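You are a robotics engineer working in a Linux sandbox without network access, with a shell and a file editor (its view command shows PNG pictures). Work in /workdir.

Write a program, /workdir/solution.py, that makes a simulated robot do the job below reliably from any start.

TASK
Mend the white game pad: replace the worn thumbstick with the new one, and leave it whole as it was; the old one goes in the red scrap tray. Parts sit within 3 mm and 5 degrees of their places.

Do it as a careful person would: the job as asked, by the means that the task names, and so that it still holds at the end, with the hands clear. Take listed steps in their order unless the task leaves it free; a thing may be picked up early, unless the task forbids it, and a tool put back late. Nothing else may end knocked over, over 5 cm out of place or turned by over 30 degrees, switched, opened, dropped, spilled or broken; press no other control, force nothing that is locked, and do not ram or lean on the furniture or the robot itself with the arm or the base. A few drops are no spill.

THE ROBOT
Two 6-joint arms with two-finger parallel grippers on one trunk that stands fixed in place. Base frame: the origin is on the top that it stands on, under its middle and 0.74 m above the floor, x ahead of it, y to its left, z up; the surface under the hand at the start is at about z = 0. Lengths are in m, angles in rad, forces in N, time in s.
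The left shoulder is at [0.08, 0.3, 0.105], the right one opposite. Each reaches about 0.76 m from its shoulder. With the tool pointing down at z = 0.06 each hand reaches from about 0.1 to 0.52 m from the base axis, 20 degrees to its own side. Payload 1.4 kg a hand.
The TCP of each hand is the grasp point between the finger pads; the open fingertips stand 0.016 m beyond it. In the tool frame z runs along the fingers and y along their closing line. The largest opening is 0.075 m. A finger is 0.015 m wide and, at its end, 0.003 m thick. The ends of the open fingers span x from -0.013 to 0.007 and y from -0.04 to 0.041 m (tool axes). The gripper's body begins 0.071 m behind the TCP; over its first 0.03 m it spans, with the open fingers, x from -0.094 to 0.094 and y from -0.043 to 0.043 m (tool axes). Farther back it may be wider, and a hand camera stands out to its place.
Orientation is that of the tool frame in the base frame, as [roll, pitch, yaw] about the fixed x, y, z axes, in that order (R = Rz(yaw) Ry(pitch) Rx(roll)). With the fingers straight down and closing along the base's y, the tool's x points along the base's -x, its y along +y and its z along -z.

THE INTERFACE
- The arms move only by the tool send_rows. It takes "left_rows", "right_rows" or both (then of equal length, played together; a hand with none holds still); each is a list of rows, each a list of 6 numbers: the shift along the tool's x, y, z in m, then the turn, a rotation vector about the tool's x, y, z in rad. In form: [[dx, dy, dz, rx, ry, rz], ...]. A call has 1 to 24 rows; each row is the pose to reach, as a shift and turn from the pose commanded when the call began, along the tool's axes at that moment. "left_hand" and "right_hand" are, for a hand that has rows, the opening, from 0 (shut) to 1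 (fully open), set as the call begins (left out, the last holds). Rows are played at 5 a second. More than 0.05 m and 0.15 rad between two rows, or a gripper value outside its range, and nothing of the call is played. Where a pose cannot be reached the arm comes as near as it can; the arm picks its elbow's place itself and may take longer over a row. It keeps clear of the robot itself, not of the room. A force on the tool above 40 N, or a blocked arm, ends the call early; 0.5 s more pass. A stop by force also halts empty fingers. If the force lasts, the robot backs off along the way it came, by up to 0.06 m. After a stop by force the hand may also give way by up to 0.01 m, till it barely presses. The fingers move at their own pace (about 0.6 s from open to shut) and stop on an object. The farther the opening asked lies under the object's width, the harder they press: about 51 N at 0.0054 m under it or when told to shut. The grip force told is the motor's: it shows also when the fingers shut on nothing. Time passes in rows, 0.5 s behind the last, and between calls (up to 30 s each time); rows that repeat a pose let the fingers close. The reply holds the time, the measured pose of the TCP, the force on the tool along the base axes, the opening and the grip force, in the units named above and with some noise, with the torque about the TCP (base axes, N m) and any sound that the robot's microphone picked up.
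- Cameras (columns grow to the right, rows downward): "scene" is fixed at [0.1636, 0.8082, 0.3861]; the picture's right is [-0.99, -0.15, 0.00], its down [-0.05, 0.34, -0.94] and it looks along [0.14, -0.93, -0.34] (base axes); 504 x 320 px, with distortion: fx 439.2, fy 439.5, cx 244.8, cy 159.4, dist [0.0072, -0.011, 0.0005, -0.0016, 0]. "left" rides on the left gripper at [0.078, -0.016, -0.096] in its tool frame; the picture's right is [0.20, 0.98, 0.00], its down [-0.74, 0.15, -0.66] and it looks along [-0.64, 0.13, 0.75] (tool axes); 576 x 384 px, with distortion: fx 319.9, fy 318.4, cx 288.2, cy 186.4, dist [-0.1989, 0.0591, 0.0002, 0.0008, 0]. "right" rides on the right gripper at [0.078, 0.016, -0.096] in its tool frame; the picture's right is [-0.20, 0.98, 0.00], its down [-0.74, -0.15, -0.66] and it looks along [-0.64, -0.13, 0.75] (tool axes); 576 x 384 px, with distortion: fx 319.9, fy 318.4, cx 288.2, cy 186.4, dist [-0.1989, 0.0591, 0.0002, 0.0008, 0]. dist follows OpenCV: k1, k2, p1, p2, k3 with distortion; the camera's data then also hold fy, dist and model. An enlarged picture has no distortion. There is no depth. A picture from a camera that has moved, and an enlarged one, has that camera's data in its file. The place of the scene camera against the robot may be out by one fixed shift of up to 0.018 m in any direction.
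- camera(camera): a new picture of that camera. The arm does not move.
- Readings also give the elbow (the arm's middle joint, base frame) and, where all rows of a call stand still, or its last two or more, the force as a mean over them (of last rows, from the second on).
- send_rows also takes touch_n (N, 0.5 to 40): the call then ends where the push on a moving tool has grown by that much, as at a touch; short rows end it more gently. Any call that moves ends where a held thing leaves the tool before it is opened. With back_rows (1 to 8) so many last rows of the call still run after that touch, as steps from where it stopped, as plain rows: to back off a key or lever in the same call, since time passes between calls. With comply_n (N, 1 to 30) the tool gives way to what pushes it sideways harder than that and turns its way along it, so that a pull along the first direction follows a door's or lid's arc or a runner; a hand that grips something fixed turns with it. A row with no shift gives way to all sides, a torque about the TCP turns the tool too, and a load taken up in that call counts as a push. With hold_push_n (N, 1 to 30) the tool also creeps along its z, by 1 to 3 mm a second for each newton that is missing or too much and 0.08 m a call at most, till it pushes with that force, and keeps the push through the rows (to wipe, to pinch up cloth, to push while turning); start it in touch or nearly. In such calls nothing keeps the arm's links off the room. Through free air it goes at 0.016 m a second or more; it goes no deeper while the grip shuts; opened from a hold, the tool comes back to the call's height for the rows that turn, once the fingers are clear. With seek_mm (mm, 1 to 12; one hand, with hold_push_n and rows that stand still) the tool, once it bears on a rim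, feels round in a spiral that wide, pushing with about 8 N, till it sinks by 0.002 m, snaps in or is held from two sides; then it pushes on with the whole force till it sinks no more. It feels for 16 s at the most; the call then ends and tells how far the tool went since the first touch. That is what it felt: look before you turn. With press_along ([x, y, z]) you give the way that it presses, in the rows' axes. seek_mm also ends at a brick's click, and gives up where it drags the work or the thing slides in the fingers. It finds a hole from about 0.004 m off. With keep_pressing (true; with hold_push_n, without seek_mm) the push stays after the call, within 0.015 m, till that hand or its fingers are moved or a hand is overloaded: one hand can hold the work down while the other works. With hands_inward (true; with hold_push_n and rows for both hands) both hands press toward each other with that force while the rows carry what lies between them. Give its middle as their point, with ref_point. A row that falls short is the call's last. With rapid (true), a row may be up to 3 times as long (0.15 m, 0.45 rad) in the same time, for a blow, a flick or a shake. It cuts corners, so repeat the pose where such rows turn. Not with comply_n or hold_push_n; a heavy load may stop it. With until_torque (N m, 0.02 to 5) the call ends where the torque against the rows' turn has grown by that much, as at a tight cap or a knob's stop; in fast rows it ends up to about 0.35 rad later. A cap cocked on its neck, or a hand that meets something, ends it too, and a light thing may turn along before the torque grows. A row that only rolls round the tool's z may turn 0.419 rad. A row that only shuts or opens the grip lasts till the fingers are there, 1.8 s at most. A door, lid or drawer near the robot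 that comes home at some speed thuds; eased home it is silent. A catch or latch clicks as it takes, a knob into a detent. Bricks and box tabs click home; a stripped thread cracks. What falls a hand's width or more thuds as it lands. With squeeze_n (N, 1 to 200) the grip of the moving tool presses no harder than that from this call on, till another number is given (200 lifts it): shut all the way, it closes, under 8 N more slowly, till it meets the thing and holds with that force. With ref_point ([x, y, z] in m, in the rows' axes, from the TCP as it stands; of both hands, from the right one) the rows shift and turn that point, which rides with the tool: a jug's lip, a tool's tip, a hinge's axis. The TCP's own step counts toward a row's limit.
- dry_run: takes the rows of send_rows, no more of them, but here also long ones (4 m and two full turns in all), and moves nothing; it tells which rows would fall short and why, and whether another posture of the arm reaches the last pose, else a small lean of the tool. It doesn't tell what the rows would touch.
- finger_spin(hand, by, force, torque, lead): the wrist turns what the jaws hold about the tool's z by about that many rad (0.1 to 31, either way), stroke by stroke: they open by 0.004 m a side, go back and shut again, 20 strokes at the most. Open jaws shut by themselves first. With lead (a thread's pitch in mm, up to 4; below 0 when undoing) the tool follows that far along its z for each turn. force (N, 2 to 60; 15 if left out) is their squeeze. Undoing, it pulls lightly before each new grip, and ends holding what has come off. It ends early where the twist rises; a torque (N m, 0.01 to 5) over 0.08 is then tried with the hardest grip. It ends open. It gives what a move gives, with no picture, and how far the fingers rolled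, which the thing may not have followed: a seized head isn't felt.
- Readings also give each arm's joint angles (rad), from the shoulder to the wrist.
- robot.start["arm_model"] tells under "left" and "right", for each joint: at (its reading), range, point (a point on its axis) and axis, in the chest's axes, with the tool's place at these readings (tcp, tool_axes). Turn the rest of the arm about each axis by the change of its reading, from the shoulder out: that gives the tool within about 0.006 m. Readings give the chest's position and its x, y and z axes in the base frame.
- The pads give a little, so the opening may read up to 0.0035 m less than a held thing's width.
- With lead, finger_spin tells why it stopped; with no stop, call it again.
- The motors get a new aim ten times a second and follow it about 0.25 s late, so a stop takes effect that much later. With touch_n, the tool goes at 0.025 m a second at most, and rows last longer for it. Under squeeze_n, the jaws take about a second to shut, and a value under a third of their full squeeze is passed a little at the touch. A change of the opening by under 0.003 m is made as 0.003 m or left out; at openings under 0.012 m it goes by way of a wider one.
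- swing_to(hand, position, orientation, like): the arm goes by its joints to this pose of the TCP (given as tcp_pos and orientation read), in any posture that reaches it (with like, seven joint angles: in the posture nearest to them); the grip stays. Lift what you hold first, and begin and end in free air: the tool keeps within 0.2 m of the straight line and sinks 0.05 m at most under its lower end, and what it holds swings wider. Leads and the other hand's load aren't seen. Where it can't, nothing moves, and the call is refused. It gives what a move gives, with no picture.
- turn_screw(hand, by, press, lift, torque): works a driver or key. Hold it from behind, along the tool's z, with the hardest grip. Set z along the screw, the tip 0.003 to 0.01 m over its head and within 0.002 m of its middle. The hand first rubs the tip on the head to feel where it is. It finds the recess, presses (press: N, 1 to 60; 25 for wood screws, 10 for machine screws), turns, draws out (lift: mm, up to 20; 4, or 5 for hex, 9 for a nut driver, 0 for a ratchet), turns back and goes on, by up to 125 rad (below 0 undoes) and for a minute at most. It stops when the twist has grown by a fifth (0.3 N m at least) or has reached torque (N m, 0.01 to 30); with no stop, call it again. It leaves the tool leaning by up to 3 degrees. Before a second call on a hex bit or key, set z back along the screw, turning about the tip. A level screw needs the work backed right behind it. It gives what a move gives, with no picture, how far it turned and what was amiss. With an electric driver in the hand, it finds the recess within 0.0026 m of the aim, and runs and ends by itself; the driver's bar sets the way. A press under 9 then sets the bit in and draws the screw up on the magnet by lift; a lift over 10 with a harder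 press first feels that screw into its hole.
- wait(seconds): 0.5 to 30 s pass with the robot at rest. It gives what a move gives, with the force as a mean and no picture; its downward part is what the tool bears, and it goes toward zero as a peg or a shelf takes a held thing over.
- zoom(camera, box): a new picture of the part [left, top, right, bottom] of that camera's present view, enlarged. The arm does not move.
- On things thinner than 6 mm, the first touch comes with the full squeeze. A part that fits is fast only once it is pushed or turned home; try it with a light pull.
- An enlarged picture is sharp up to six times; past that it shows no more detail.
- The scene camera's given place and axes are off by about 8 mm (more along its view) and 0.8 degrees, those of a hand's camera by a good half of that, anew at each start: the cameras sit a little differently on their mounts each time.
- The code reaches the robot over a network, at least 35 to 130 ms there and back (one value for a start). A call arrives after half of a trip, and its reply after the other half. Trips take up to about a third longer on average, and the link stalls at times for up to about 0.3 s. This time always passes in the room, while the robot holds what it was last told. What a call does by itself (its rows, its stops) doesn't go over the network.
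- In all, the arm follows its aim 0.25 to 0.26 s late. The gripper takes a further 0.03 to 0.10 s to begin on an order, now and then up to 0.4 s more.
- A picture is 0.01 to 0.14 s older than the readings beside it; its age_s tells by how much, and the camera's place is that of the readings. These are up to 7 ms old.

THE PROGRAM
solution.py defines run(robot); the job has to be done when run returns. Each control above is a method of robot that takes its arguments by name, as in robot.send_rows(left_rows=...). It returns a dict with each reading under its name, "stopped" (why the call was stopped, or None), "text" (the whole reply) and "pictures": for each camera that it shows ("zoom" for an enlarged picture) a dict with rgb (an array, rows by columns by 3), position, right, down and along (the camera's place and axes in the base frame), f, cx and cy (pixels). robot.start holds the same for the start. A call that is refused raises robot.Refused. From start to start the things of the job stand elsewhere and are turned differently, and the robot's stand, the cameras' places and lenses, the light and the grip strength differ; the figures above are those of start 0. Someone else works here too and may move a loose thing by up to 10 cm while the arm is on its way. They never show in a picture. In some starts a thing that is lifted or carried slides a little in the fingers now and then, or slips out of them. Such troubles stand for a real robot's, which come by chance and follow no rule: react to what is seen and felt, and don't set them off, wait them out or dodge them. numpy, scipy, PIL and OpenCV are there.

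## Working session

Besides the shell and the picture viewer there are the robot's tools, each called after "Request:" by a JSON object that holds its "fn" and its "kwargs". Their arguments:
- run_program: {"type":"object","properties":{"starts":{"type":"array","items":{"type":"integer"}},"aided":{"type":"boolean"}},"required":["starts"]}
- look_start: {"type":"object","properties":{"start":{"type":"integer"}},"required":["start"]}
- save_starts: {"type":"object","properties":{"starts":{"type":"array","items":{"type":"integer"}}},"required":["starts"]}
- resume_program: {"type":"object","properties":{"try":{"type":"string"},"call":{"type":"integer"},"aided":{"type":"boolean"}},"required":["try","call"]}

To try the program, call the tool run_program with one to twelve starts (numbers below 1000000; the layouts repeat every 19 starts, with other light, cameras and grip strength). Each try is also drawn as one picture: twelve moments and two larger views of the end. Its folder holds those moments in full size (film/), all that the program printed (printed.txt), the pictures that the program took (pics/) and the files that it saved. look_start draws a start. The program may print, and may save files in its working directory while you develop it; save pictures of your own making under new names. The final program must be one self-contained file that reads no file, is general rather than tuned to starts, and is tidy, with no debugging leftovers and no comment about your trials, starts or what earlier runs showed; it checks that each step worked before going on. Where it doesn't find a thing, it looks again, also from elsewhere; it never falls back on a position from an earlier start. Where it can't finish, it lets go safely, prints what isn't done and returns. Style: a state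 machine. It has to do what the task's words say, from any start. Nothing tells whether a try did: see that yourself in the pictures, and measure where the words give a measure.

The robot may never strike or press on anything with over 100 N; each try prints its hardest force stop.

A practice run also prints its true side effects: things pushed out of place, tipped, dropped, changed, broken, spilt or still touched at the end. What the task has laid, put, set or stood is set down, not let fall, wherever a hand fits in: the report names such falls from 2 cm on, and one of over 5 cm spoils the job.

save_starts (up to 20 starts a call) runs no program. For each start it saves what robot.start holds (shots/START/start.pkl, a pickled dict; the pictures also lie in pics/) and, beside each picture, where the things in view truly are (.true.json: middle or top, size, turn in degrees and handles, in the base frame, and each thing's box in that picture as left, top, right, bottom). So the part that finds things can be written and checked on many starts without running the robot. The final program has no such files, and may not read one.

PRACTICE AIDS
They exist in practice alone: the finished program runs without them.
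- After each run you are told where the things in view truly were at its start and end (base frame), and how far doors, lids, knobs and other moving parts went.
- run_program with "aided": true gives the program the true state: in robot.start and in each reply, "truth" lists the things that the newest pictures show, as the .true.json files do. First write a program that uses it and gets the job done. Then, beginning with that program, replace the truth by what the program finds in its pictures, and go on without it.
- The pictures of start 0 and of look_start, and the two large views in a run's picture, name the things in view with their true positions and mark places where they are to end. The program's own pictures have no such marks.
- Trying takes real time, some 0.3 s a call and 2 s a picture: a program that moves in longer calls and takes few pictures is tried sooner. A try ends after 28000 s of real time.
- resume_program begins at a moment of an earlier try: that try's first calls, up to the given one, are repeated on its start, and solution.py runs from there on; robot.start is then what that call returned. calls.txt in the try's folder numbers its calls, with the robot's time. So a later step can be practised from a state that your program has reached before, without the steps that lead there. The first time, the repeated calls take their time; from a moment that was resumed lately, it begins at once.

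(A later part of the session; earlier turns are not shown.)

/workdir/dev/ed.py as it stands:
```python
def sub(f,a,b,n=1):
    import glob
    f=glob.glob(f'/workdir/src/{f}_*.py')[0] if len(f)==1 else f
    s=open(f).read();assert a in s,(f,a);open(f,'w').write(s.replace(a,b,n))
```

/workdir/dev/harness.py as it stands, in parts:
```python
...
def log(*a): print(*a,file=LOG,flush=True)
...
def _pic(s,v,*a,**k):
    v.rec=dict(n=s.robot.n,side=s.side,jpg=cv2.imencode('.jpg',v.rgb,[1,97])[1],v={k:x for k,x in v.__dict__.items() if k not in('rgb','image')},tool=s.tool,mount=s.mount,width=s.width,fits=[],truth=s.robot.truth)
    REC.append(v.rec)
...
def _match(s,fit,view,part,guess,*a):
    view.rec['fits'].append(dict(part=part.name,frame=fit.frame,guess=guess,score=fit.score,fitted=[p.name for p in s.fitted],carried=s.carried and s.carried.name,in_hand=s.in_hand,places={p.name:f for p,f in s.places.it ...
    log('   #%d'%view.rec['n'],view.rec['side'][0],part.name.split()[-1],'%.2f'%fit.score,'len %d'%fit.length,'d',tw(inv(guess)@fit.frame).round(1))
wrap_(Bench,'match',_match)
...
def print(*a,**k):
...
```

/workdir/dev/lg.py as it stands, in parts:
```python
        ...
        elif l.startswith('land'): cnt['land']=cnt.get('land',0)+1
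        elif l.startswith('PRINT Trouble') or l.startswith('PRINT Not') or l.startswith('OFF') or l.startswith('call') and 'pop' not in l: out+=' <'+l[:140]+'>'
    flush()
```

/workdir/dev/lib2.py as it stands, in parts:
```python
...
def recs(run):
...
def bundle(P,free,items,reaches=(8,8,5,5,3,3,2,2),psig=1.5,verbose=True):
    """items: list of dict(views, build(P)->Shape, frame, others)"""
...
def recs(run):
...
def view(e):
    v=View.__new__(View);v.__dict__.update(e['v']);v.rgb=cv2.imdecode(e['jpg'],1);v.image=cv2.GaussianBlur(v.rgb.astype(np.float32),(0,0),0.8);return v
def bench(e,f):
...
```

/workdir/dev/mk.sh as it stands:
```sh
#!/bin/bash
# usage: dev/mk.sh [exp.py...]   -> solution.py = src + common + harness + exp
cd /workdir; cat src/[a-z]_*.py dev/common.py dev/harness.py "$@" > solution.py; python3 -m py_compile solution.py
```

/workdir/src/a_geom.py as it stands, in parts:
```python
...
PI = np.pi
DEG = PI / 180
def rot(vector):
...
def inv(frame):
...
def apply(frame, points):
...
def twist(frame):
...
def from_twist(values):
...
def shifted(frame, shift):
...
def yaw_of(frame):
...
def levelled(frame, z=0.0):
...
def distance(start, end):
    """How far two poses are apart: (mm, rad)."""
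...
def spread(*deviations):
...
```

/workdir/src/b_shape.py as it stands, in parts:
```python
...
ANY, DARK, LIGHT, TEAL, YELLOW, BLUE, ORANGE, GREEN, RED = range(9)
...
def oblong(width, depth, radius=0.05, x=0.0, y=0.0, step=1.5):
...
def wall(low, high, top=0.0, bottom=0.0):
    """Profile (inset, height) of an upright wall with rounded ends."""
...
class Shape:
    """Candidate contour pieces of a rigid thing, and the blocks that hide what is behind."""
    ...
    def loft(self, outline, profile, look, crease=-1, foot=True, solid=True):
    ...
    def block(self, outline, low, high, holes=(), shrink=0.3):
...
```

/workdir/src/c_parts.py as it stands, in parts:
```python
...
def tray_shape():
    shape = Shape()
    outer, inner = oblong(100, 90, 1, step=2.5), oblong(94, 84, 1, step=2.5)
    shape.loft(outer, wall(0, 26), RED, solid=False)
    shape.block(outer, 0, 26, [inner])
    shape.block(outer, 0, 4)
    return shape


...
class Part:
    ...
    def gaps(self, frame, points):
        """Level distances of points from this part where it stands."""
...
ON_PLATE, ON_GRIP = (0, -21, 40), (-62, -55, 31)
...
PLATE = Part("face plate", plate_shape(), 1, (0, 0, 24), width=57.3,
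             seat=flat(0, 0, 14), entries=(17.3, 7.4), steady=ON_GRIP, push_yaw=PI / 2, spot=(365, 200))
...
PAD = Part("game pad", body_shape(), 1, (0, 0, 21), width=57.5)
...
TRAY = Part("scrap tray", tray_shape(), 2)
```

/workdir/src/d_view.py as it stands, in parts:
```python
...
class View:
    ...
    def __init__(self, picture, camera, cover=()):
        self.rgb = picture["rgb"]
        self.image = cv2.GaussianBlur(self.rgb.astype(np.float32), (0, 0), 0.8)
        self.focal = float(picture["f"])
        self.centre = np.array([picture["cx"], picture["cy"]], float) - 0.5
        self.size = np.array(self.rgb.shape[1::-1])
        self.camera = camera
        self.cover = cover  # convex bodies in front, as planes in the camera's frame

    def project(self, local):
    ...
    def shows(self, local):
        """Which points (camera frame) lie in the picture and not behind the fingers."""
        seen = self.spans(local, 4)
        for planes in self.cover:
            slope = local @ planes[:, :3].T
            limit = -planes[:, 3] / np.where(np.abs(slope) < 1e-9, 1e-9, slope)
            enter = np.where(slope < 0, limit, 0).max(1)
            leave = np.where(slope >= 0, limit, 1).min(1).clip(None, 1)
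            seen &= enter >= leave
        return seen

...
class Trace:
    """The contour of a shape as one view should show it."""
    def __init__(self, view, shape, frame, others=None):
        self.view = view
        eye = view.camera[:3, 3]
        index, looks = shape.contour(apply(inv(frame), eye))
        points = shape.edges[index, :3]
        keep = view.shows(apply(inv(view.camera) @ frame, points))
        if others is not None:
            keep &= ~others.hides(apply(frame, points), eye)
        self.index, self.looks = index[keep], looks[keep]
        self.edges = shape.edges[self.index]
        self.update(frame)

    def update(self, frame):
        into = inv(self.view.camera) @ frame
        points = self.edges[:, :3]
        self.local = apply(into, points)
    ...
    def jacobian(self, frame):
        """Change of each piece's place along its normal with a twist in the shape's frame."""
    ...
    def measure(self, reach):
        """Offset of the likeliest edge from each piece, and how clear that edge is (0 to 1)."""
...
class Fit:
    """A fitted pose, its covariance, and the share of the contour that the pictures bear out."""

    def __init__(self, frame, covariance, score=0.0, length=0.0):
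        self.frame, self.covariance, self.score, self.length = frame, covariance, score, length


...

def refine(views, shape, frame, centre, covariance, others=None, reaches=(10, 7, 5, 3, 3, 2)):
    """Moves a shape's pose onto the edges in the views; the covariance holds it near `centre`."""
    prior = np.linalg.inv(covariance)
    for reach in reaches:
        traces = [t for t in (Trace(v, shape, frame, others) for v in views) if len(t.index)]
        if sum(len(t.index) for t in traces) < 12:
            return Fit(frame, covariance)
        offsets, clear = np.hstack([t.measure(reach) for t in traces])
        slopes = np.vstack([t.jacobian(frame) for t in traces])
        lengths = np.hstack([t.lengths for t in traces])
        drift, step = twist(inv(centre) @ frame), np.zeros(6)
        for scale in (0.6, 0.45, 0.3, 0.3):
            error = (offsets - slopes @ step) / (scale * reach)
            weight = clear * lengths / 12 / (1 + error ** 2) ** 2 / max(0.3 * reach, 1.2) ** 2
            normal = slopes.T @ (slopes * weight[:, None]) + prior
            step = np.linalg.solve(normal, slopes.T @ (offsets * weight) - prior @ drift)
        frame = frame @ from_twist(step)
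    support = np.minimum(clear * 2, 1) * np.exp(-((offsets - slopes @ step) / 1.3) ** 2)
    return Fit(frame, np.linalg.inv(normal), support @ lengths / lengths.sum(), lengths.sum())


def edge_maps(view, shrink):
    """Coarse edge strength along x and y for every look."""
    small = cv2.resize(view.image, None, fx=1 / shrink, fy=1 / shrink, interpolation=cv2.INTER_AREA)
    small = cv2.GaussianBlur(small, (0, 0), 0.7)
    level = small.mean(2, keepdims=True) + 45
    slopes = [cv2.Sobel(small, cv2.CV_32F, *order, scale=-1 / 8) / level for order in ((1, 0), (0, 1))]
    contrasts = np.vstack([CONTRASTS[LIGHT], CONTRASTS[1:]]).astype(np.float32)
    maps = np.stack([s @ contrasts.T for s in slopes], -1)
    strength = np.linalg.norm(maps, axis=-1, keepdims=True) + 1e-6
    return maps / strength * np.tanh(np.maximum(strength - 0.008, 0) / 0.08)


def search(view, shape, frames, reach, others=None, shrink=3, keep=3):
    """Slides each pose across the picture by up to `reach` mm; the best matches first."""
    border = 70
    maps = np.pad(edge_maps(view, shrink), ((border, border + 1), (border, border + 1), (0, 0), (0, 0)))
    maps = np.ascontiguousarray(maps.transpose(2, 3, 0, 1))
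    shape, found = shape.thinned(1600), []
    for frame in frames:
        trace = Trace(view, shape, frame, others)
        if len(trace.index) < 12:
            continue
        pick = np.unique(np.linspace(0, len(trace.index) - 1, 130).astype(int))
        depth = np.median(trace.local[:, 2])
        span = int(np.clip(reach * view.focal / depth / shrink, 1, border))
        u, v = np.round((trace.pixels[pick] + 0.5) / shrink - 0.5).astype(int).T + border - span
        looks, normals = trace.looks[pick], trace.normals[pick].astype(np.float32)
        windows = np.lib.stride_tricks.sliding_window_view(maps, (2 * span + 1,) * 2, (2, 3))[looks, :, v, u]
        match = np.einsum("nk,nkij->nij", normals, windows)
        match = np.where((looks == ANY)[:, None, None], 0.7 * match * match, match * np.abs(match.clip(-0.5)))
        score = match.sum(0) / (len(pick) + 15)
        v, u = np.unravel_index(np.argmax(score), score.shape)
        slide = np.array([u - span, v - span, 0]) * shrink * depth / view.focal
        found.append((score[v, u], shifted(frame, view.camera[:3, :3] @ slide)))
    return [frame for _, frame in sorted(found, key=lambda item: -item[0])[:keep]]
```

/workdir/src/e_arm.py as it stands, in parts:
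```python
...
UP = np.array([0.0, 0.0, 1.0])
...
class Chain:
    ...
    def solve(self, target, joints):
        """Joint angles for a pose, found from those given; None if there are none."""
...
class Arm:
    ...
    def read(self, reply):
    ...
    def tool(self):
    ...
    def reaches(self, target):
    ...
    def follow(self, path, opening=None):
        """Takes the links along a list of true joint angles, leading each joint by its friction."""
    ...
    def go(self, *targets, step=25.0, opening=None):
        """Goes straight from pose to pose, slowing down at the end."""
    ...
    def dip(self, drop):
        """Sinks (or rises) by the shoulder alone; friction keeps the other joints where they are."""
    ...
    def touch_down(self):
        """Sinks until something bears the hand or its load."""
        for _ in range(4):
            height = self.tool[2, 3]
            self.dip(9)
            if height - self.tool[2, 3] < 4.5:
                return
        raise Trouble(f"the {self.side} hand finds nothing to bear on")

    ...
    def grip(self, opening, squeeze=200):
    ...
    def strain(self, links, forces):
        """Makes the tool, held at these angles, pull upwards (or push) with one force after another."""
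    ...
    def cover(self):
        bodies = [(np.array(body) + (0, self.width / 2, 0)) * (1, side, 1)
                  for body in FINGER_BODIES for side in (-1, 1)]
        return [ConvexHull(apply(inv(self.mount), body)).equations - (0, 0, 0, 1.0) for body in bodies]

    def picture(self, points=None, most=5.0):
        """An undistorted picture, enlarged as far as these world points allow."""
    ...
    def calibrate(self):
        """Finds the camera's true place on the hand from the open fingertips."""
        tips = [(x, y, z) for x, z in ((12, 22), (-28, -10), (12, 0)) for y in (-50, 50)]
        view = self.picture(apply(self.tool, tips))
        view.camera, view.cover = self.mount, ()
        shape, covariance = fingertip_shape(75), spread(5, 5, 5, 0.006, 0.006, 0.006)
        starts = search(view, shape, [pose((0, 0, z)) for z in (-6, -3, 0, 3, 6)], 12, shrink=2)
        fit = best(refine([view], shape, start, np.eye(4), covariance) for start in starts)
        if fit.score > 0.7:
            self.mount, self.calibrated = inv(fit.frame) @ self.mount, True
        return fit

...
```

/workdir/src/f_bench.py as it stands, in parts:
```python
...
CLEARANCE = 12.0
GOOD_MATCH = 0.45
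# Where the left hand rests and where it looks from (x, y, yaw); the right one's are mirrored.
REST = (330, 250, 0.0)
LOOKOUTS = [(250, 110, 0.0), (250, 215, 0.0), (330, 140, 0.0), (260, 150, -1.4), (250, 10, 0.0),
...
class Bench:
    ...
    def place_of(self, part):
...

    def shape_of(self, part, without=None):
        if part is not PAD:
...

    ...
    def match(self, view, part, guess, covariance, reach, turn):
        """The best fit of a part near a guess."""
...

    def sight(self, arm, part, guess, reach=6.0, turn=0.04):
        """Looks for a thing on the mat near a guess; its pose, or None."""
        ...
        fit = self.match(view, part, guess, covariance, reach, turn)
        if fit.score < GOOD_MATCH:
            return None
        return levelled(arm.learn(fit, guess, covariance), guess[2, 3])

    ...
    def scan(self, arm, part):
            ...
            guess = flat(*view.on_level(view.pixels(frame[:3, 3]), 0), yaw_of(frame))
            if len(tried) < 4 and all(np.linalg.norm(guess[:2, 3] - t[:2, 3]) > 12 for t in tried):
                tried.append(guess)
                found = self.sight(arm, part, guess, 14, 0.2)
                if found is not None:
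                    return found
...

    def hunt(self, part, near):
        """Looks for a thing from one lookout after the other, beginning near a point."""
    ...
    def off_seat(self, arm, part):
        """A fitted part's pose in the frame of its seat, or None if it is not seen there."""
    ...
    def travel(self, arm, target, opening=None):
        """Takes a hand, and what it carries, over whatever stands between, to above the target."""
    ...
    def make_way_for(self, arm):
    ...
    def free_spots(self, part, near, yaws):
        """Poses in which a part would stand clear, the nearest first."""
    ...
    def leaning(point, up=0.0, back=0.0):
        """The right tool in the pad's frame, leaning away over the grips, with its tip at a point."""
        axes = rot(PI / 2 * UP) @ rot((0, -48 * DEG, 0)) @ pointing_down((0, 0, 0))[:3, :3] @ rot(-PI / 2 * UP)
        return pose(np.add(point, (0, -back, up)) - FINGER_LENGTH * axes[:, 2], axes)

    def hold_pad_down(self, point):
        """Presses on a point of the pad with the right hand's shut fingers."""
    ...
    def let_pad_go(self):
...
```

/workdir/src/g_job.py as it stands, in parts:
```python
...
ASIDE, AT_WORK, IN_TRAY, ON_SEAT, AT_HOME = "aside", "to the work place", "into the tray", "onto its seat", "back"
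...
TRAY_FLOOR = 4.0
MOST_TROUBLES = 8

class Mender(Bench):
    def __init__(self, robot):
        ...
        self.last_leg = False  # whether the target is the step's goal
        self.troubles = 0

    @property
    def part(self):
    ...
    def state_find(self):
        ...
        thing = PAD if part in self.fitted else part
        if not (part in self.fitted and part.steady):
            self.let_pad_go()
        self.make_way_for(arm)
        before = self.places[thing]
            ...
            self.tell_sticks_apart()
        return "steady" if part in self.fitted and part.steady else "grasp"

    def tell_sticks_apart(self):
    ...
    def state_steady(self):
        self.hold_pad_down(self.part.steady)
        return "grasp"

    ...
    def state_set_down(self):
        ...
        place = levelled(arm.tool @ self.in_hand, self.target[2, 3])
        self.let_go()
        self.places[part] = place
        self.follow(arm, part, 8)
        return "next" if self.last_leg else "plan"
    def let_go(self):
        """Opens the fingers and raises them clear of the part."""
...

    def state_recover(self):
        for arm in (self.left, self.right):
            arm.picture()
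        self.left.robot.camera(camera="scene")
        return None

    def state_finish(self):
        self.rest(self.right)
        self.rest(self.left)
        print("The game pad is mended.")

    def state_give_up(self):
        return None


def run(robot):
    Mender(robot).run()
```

```bash
cd /workdir && python3 dev/lg.py 039_start10 68 95 -v | cut -c1-110 | grep -v '^#.*pad'; python3 dev/lg.py 039_start11 145 155 -v | cut -c1-110; python3 dev/rec.py 039_start3 3 0.8 14r 15 16 20r 21 24
```

```text
039_start10
[68] STEADY t=134
[68] GRASP t=134
land [0.2 0.7 2.2 0. 0.4 -0.] sag [-3. -5. -5. 1. -4. -2.]
land [2.1 0.2 -0.5 -0. 0.2 0.3] sag [-4. -2. -10. 1. -4. 0.]
land [-0.8 -0.2 -3. 0.1 -0.5 -0.1] sag [-3. 1. -8. 0. -4. -1.]
land [-1.4 0.1 -1.9 -0.1 -0.5 -0.2] sag [-4. 2. -6. 1. -5. -3.]
land [0.4 -0.2 0.6 0.2 -0.1 0.4] sag [-4. 4. -10. 4. -4. 0.]
grip (0, 45) w 22.4
[79] PULL t=151
call 80 send_rows ['heard: pop'] None
strain left 6 [0.1 1.1 -3.8 0.1 -0.3 -0.2] [2.3 -2. -2.7]
#81 l disc 0.76 len 1034 d [0.4 0. -0.7 -0.2 -0.9 -0.1]
MEASURE [0.8 0.1 3.1 -0.2 -1.2 -0.1]
[82] LIFT t=152
#83 l disc 0.75 len 1024 d [0.1 0. -0.1 -0. -0.1 0.1]
MEASURE [1.3 0.1 3.3 -0.2 -1.4 -0.1]
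#86 l disc 0.76 len 1038 d [0. 0. -0. 0.1 -0.1 -0.1]
MEASURE [1.3 -0.2 16.1 0. -0.6 0.2]
[87] CARRY t=155
#89 l disc 0.74 len 1037 d [-0. -0. 0. 0.1 0.1 0.]
[89] SET_DOWN t=160
from z 24.0
dip 9 z 15.9 [-2.5 -2. 8.]
from z 15.9
dip 9 z 15.2 [-2.6 -0.5 15.8]
call 93 send_rows [] stopped in row 1 (left hand): the force on the tool passed its limit at 40 N (the reading
PRINT Trouble in state 'set_down': the left arm was stopped: stopped in row 1 (left hand): the force on the to
[93] RECOVER t=167
039_start11
#145 l pad 0.72 len 2371 d [-1.2 -2. -0.3 -0.2 0.1 -0.1]
MEASURE [-0.7 0.9 17.6 -0.3 0.5 0.4]
[145] CARRY t=254
#147 l cap 0.98 len 204 d [-0. 0. -0. -0.3 0.1 0.]
[147] SET_DOWN t=259
from z 27.0
dip 9 z 22.3 [-4. 1.4 13.7]
from z 22.3
dip 9 z 21.9 [-3.6 2.4 17.1]
call 151 send_rows [] stopped in row 2 (left hand): the force on the tool passed its limit at 40 N (the readin
PRINT Trouble in state 'set_down': the left arm was stopped: stopped in row 2 (left hand): the force on the to
[151] RECOVER t=266
```

View /workdir/dev/m.png

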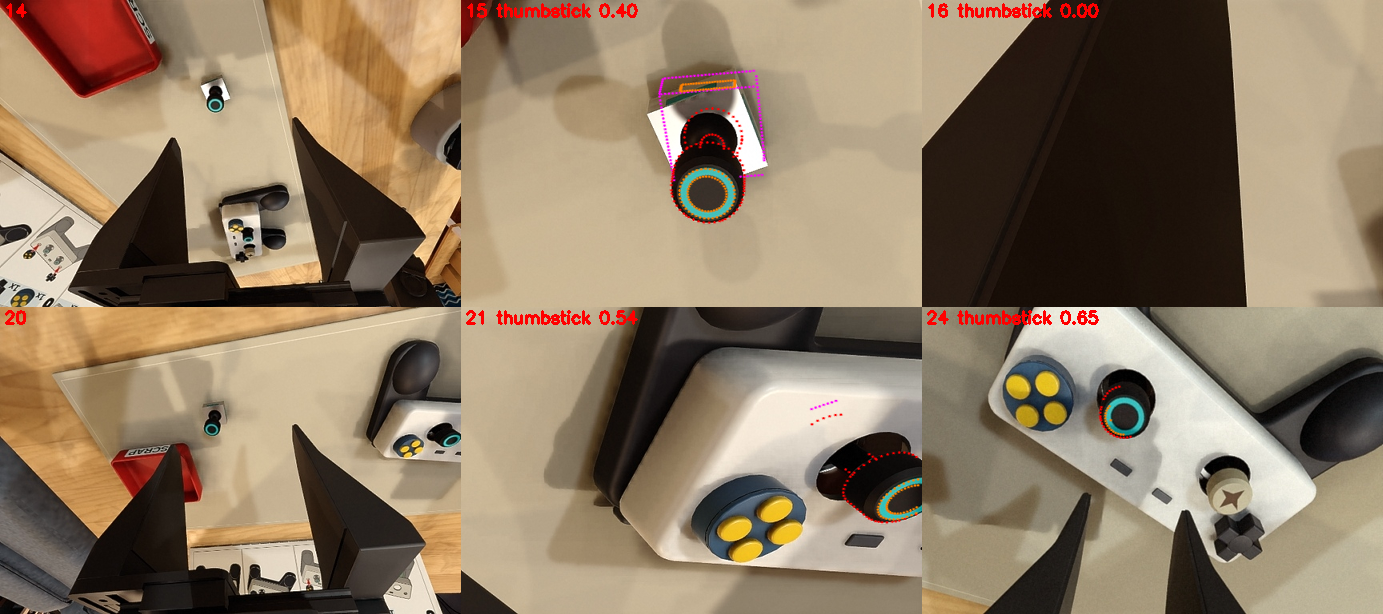

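```bash
cd /workdir && python3 - <<'E'
exec(open('dev/ed.py').read())
# --- vision: share of contour, masked fingers
sub('d','''        self.cover = cover  # convex bodies in front, as planes in the camera's frame
''','''        self.cover = cover  # convex bodies in front, in the camera's frame
''')
sub('d','''        for planes in self.cover:
            slope''','''        for planes in (body.equations - (0, 0, 0, 1.0) for body in self.cover):
            slope''')
sub('e','return [ConvexHull(apply(inv(self.mount), body)).equations - (0, 0, 0, 1.0) for body in bodies]','return [ConvexHull(apply(inv(self.mount), body)) for body in bodies]')
sub('d','''        self.index, self.looks = index[keep], looks[keep]
''','''        self.index, self.looks = index[keep], looks[keep]
        self.share = shape.edges[self.index, 15].sum() / max(shape.edges[index, 15].sum(), 1e-6)
''')
sub('d','''    strength = np.linalg.norm(maps, axis=-1, keepdims=True) + 1e-6
    return maps / strength * np.tanh(np.maximum(strength - 0.008, 0) / 0.08)
''','''    strength = np.linalg.norm(maps, axis=-1, keepdims=True) + 1e-6
    free = np.ones(small.shape[:2], np.uint8)
    for body in view.cover:
        cv2.fillConvexPoly(free, cv2.convexHull(np.int32(view.project(body.points) / shrink)), 0)
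    return maps / strength * np.tanh(np.maximum(strength - 0.008, 0) / 0.08) * free[..., None, None]
''')
sub('d','score = match.sum(0) / (len(pick) + 15)','score = match.sum(0) / (len(pick) + 15) * min(trace.share / 0.7, 1)')
sub('d','''    """A fitted pose, its covariance, and the share of the contour that the pictures bear out."""

    def __init__(self, frame, covariance, score=0.0, length=0.0):
        self.frame, self.covariance, self.score, self.length = frame, covariance, score, length
''','''    """A fitted pose, its covariance, how much of its contour shows, and how well the picture bears that out."""

    def __init__(self, frame, covariance, share=0.0, score=0.0):
        self.frame, self.covariance, self.share, self.score = frame, covariance, share, score
''')
s=open('src/d_view.py').read()
a=s.index('def refine(');b=s.index('def edge_maps')
s=s[:a]+'''def refine(view, shape, frame, centre, covariance, others=None):
    """Moves a shape's pose onto the edges in a view; the covariance holds it near `centre`."""
    prior = np.linalg.inv(covariance)
    for reach in (10, 7, 5, 3, 3, 2):
        trace = Trace(view, shape, frame, others)
        if len(trace.index) < 12:
            return Fit(frame, covariance)
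        offsets, clear = trace.measure(reach)
        slopes, lengths = trace.jacobian(frame), trace.lengths
        drift, step = twist(inv(centre) @ frame), np.zeros(6)
        for scale in (0.6, 0.45, 0.3, 0.3):
            error = (offsets - slopes @ step) / (scale * reach)
            weight = clear * lengths / 12 / (1 + error ** 2) ** 2 / max(0.3 * reach, 1.2) ** 2
            normal = slopes.T @ (slopes * weight[:, None]) + prior
            step = np.linalg.solve(normal, slopes.T @ (offsets * weight) - prior @ drift)
        frame = frame @ from_twist(step)
    support = np.minimum(clear * 2, 1) * np.exp(-((offsets - slopes @ step) / 1.3) ** 2)
    return Fit(frame, np.linalg.inv(normal), trace.share, support @ lengths / lengths.sum())


'''+s[b:]
s=s.replace('''        self.edges = shape.edges[self.index]
        self.update(frame)

    def update(self, frame):
        into = inv(self.view.camera) @ frame
''','''        self.edges = shape.edges[self.index]
        into = inv(view.camera) @ frame
''')
open('src/d_view.py','w').write(s)
sub('e','refine([view], shape','refine(view, shape')
sub('f','refine([view], shape','refine(view, shape',2)
sub('dev/harness.py',"'len %d'%fit.length","'len %d'%(100*fit.share)")
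sub('f','''    def sight(self, arm, part, guess, reach=6.0, turn=0.04):''','''    def sight(self, arm, part, guess, reach=6.0, turn=0.04, sure=False):''')
sub('f','''        if fit.score < GOOD_MATCH:
            return None
        return levelled''','''        if fit.score < GOOD_MATCH or (sure and fit.score * min(fit.share / 0.7, 1) < SURE_MATCH):
            return None
        return levelled''')
sub('f','GOOD_MATCH = 0.45\n','GOOD_MATCH, SURE_MATCH = 0.45, 0.52\n')
sub('f','''            if len(tried) < 4 and all(np.linalg.norm(guess[:2, 3] - t[:2, 3]) > 12 for t in tried):
                tried.append(guess)
                found = self.sight(arm, part, guess, 14, 0.2)
''','''            taken = any(thing.gaps(place, [guess[:3, 3]])[0] == 0 for thing, place in self.places.items()
                        if thing is not PAD) or self.over_pad(guess[:3, 3])
            if len(tried) < 4 and not taken and all(distance(guess, t)[0] > 12 for t in tried):
                tried.append(guess)
                found = self.sight(arm, part, guess, 14, 0.2 if size > 60 else PI / part.folds, sure=True)
''')
sub('f','''    def shape_of(self''','''    def over_pad(self, point, margin=0.0):
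        """Whether a point lies over the part of the pad that the face plate covers."""
        return PAD in self.places and PLATE.gaps(self.places[PAD], [point])[0] <= margin

    def shape_of(self''')
sub('f','REST = (330, 250, 0.0)','REST = (330, 330, 0.0)')
# --- touch down: unload before opening
sub('e','''            self.dip(9)
            if height - self.tool[2, 3] < 4.5:
                return
''','''            self.dip(8)
            if height - self.tool[2, 3] < 5:
                return self.strain(self.links, (-2, 0, 0))
''')
# --- holding
sub('f','''axes = rot(PI / 2 * UP) @ rot((0, -48 * DEG, 0)) @''','''lean = (55 if point == ON_PLATE else 46) * DEG
        axes = rot(PI / 2 * UP) @ rot((0, -lean, 0)) @''')
sub('g','''        if not (part in self.fitted and part.steady):
            self.let_pad_go()
''','''        if self.pressing != self.steady_point():
            self.let_pad_go()
''')
sub('g','''        return "steady" if part in self.fitted and part.steady else "grasp"
''','''        return "steady" if self.steady_point() else "grasp"

    def steady_point(self):
        """Where the pad is to be held down for this step, if at all; after trouble, farther from the left hand."""
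        if self.part in self.fitted and self.part.steady:
            return ON_GRIP if self.troubles else self.part.steady
''')
sub('g','self.hold_pad_down(self.part.steady)','self.hold_pad_down(self.steady_point())')
sub('g','''    def state_recover(self):
        for arm in (self.left, self.right):
            arm.picture()
        self.left.robot.camera(camera="scene")
        return None
''','''    def state_recover(self):
        """Frees the hands, and finds out what has become of the part."""
        self.let_pad_go()
        if not self.steps or self.arm is None:
            return "survey" if self.steps else "finish"
        part, arm = self.part, self.arm
        if self.holder and abs(arm.width - part.width) < 3.5:
            return "unload"
        arm.picture()
        self.left.robot.camera(camera="scene")
        if self.holder:
            self.last_seen = (arm.tool @ self.in_hand)[:3, 3]
        elif part in self.fitted or part in self.places:
            self.last_seen = self.place_of(part)[:3, 3]
        self.holder = self.carried = None
        arm.grip(max(part.opening, arm.width))
        arm.go(shifted(arm.tool, max(95 - arm.tool[2, 3], 5) * UP), step=10)
        return "locate"

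    def state_unload(self):
        """The part is still in the fingers: it is left on its seat, or laid aside to be gripped anew."""
        part, arm = self.part, self.arm
        frame = arm.tool @ self.in_hand
        if part is not PAD and self.over_pad(frame[:3, 3]):
            shift, turn = distance(self.places[PAD] @ self.seats[part], frame)
            if shift < 3 and turn < 0.1:
                self.let_go()
                self.last_seen = frame[:3, 3]
                return "locate"
            arm.go(shifted(arm.tool, max(part.entries[0] + 10 + self.seats[part][2, 3] - frame[2, 3], 0) * UP), step=5)
        spots = self.free_spots(part, part.spot or frame[:2, 3], [yaw_of(frame)])
        self.target = next((spot for spot in spots if arm.reaches(spot @ self.grasp)), levelled(frame))
        self.last_leg = False
        self.travel(arm, self.target @ inv(self.in_hand))
        return "set_down"

    def state_locate(self):
        part, arm = self.part, self.arm
        if part in self.fitted:
            self.fitted.remove(part)
        if part is not PAD and self.over_pad(self.last_seen, 20):
            self.make_way_for(arm)
            self.travel(arm, self.places[PAD] @ self.seats[part] @ part.grasp)
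            self.follow(arm, PAD, 15, 0.1)
            self.fitted.append(part)
            off = self.off_seat(arm, part)
            if off is not None and off[2, 3] < 3:
                return "inspect" if self.goal == ON_SEAT else "plan"
            self.fitted.remove(part)
        self.hunt(part, self.last_seen[:2])
        return "plan"
''')
sub('g','''        self.troubles = 0

    @property''','''        self.last_seen = None  # where a part was when it went missing
        self.troubles = 0

    @property''')
sub('g','''        self.let_go()
        self.places[part] = place
''','''        self.let_go()
        self.places[part] = place
''')
sub('g','MOST_TROUBLES = 8','MOST_TROUBLES = 3')
E
cat > dev/t21.py <<'E'
exec(open('/workdir/dev/lib2.py').read())
V=[]
for r in sorted(glob.glob('runs/039*'))+['runs/036_start0','runs/033_start0']:
    for n,e in recs(r.split('/')[1]).items():
        for f in e['fits']:
            if f['part']=='scrap tray' and f['score']>0.45:
                v=view(e);v.cover=[type('H',(),dict(equations=p+(0,0,0,1.0)))() for p in v.cover];V.append((v,f['frame']))
def tray(P):
    s=Shape();o=oblong(P['w'],P['d'],P['r'],step=2.5)
    s.loft(o,[(P['t'],0),(0,P['h'])],RED,solid=False);i=oblong(P['w']-6,P['d']-6,4)
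    s.block(o,3,P['h'],[i],shrink=1.5);s.block(o,0,4,shrink=3);return s
items=[dict(views=[v],build=tray,frame=f,sigma=[5,5,2,.02,.02,.05]) for v,f in V]
P=bundle(dict(w=100,d=90,r=7,t=0.5,h=26),['w','d','r','t','h'],items)
C=spread(5,5,2,.02,.02,.05)
print([round(refine(v,tray(P),it['frame'],it['frame'],C).score,2) for (v,f),it in zip(V,items)])
print([round(refine(v,TRAY.shape,f,f,C).score,2) for v,f in V])
E
python3 dev/t21.py
```

```text
w=102.43(0.31) d=92.89(0.39) r=8.37(0.20) t=0.48(0.10) h=22.23(0.30) medres 0.0811895061546959
[np.float64(0.63), np.float64(0.67), np.float64(0.73), np.float64(0.8), np.float64(0.71), np.float64(0.75), np.float64(0.66), np.float64(0.65), np.float64(0.75), np.float64(0.76)]
[np.float64(0.64), np.float64(0.65), np.float64(0.7), np.float64(0.6), np.float64(0.7), np.float64(0.71), np.float64(0.68), np.float64(0.65), np.float64(0.74), np.float64(0.65)]
```

```bash
cd /workdir && python3 - <<'E'
exec(open('dev/ed.py').read())
sub('c','''    outer, inner = oblong(100, 90, 1, step=2.5), oblong(94, 84, 1, step=2.5)
    shape.loft(outer, wall(0, 26), RED, solid=False)
    shape.block(outer, 0, 26, [inner])
    shape.block(outer, 0, 4)
''','''    outer, inner = oblong(101, 91, 8, step=2.5), oblong(95, 85, 5, step=2.5)
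    shape.loft(outer, wall(0, 25, 1.5), RED, solid=False)
    shape.block(outer, 0, 25, [inner], shrink=1.5)
    shape.block(outer, 0, 4)
''')
sub('dev/harness.py',"v={k:x for k,x in v.__dict__.items() if k not in('rgb','image')}","v={k:([b.points for b in x] if k=='cover' else x) for k,x in v.__dict__.items() if k not in('rgb','image')}")
sub('dev/lib2.py',"v.rgb=cv2.imdecode(e['jpg'],1);","v.rgb=cv2.imdecode(e['jpg'],1);v.cover=[ConvexHull(p) if p.shape[1]==3 else type('H',(),dict(equations=p+(0,0,0,1.0)))() for p in v.cover];")
E
cat > dev/sum.py <<'E'
# usage: sum.py RUN : one line per try + troubles
import sys,re,glob
for f in sorted(glob.glob(f'/workdir/runs/{sys.argv[1]}*/log.txt')):
    L=open(f).read().split('\n');n=0;step='';out=[];lands=0;low=[]
    for l in L:
        m=re.match(r"\[(\d+)\] (\w+) (?:\('(.*?)', '(.*?)'\))?",l)
        if m: n=int(m[1]);step=(m[3] or '').split(' ')[-1]+'/'+(m[4] or '')[-4:];st=m[2];last=l
        k=re.match(r' +#(\d+) (\w) (\w+) (\S+) len (\d+)',l)
        if k and float(k[4])<0.55: low.append(f'{k[1]}{k[3][:3]}:{k[4][1:]}')
        lands+=l.startswith('   land')
        if l.startswith('PRINT Trouble') or l.startswith('PRINT Not'): out.append(f'  [{n}] {step} {l[23:170]}')
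        if 'pop' in l and st!='PULL' or 'thud' in l or ('snap' in l and st!='PRESS' and 'heard' in l): out.append(f'  [{n}] {step} {st} {l.strip()[:70]}')
    print(f.split('/')[-2],re.sub(r" \(.*\)",'',last),'lands',lands,'low',' '.join(low[:14]),len(low))
    for o in out: print(o)
E
dev/mk.sh
```

```text
(no output)
```

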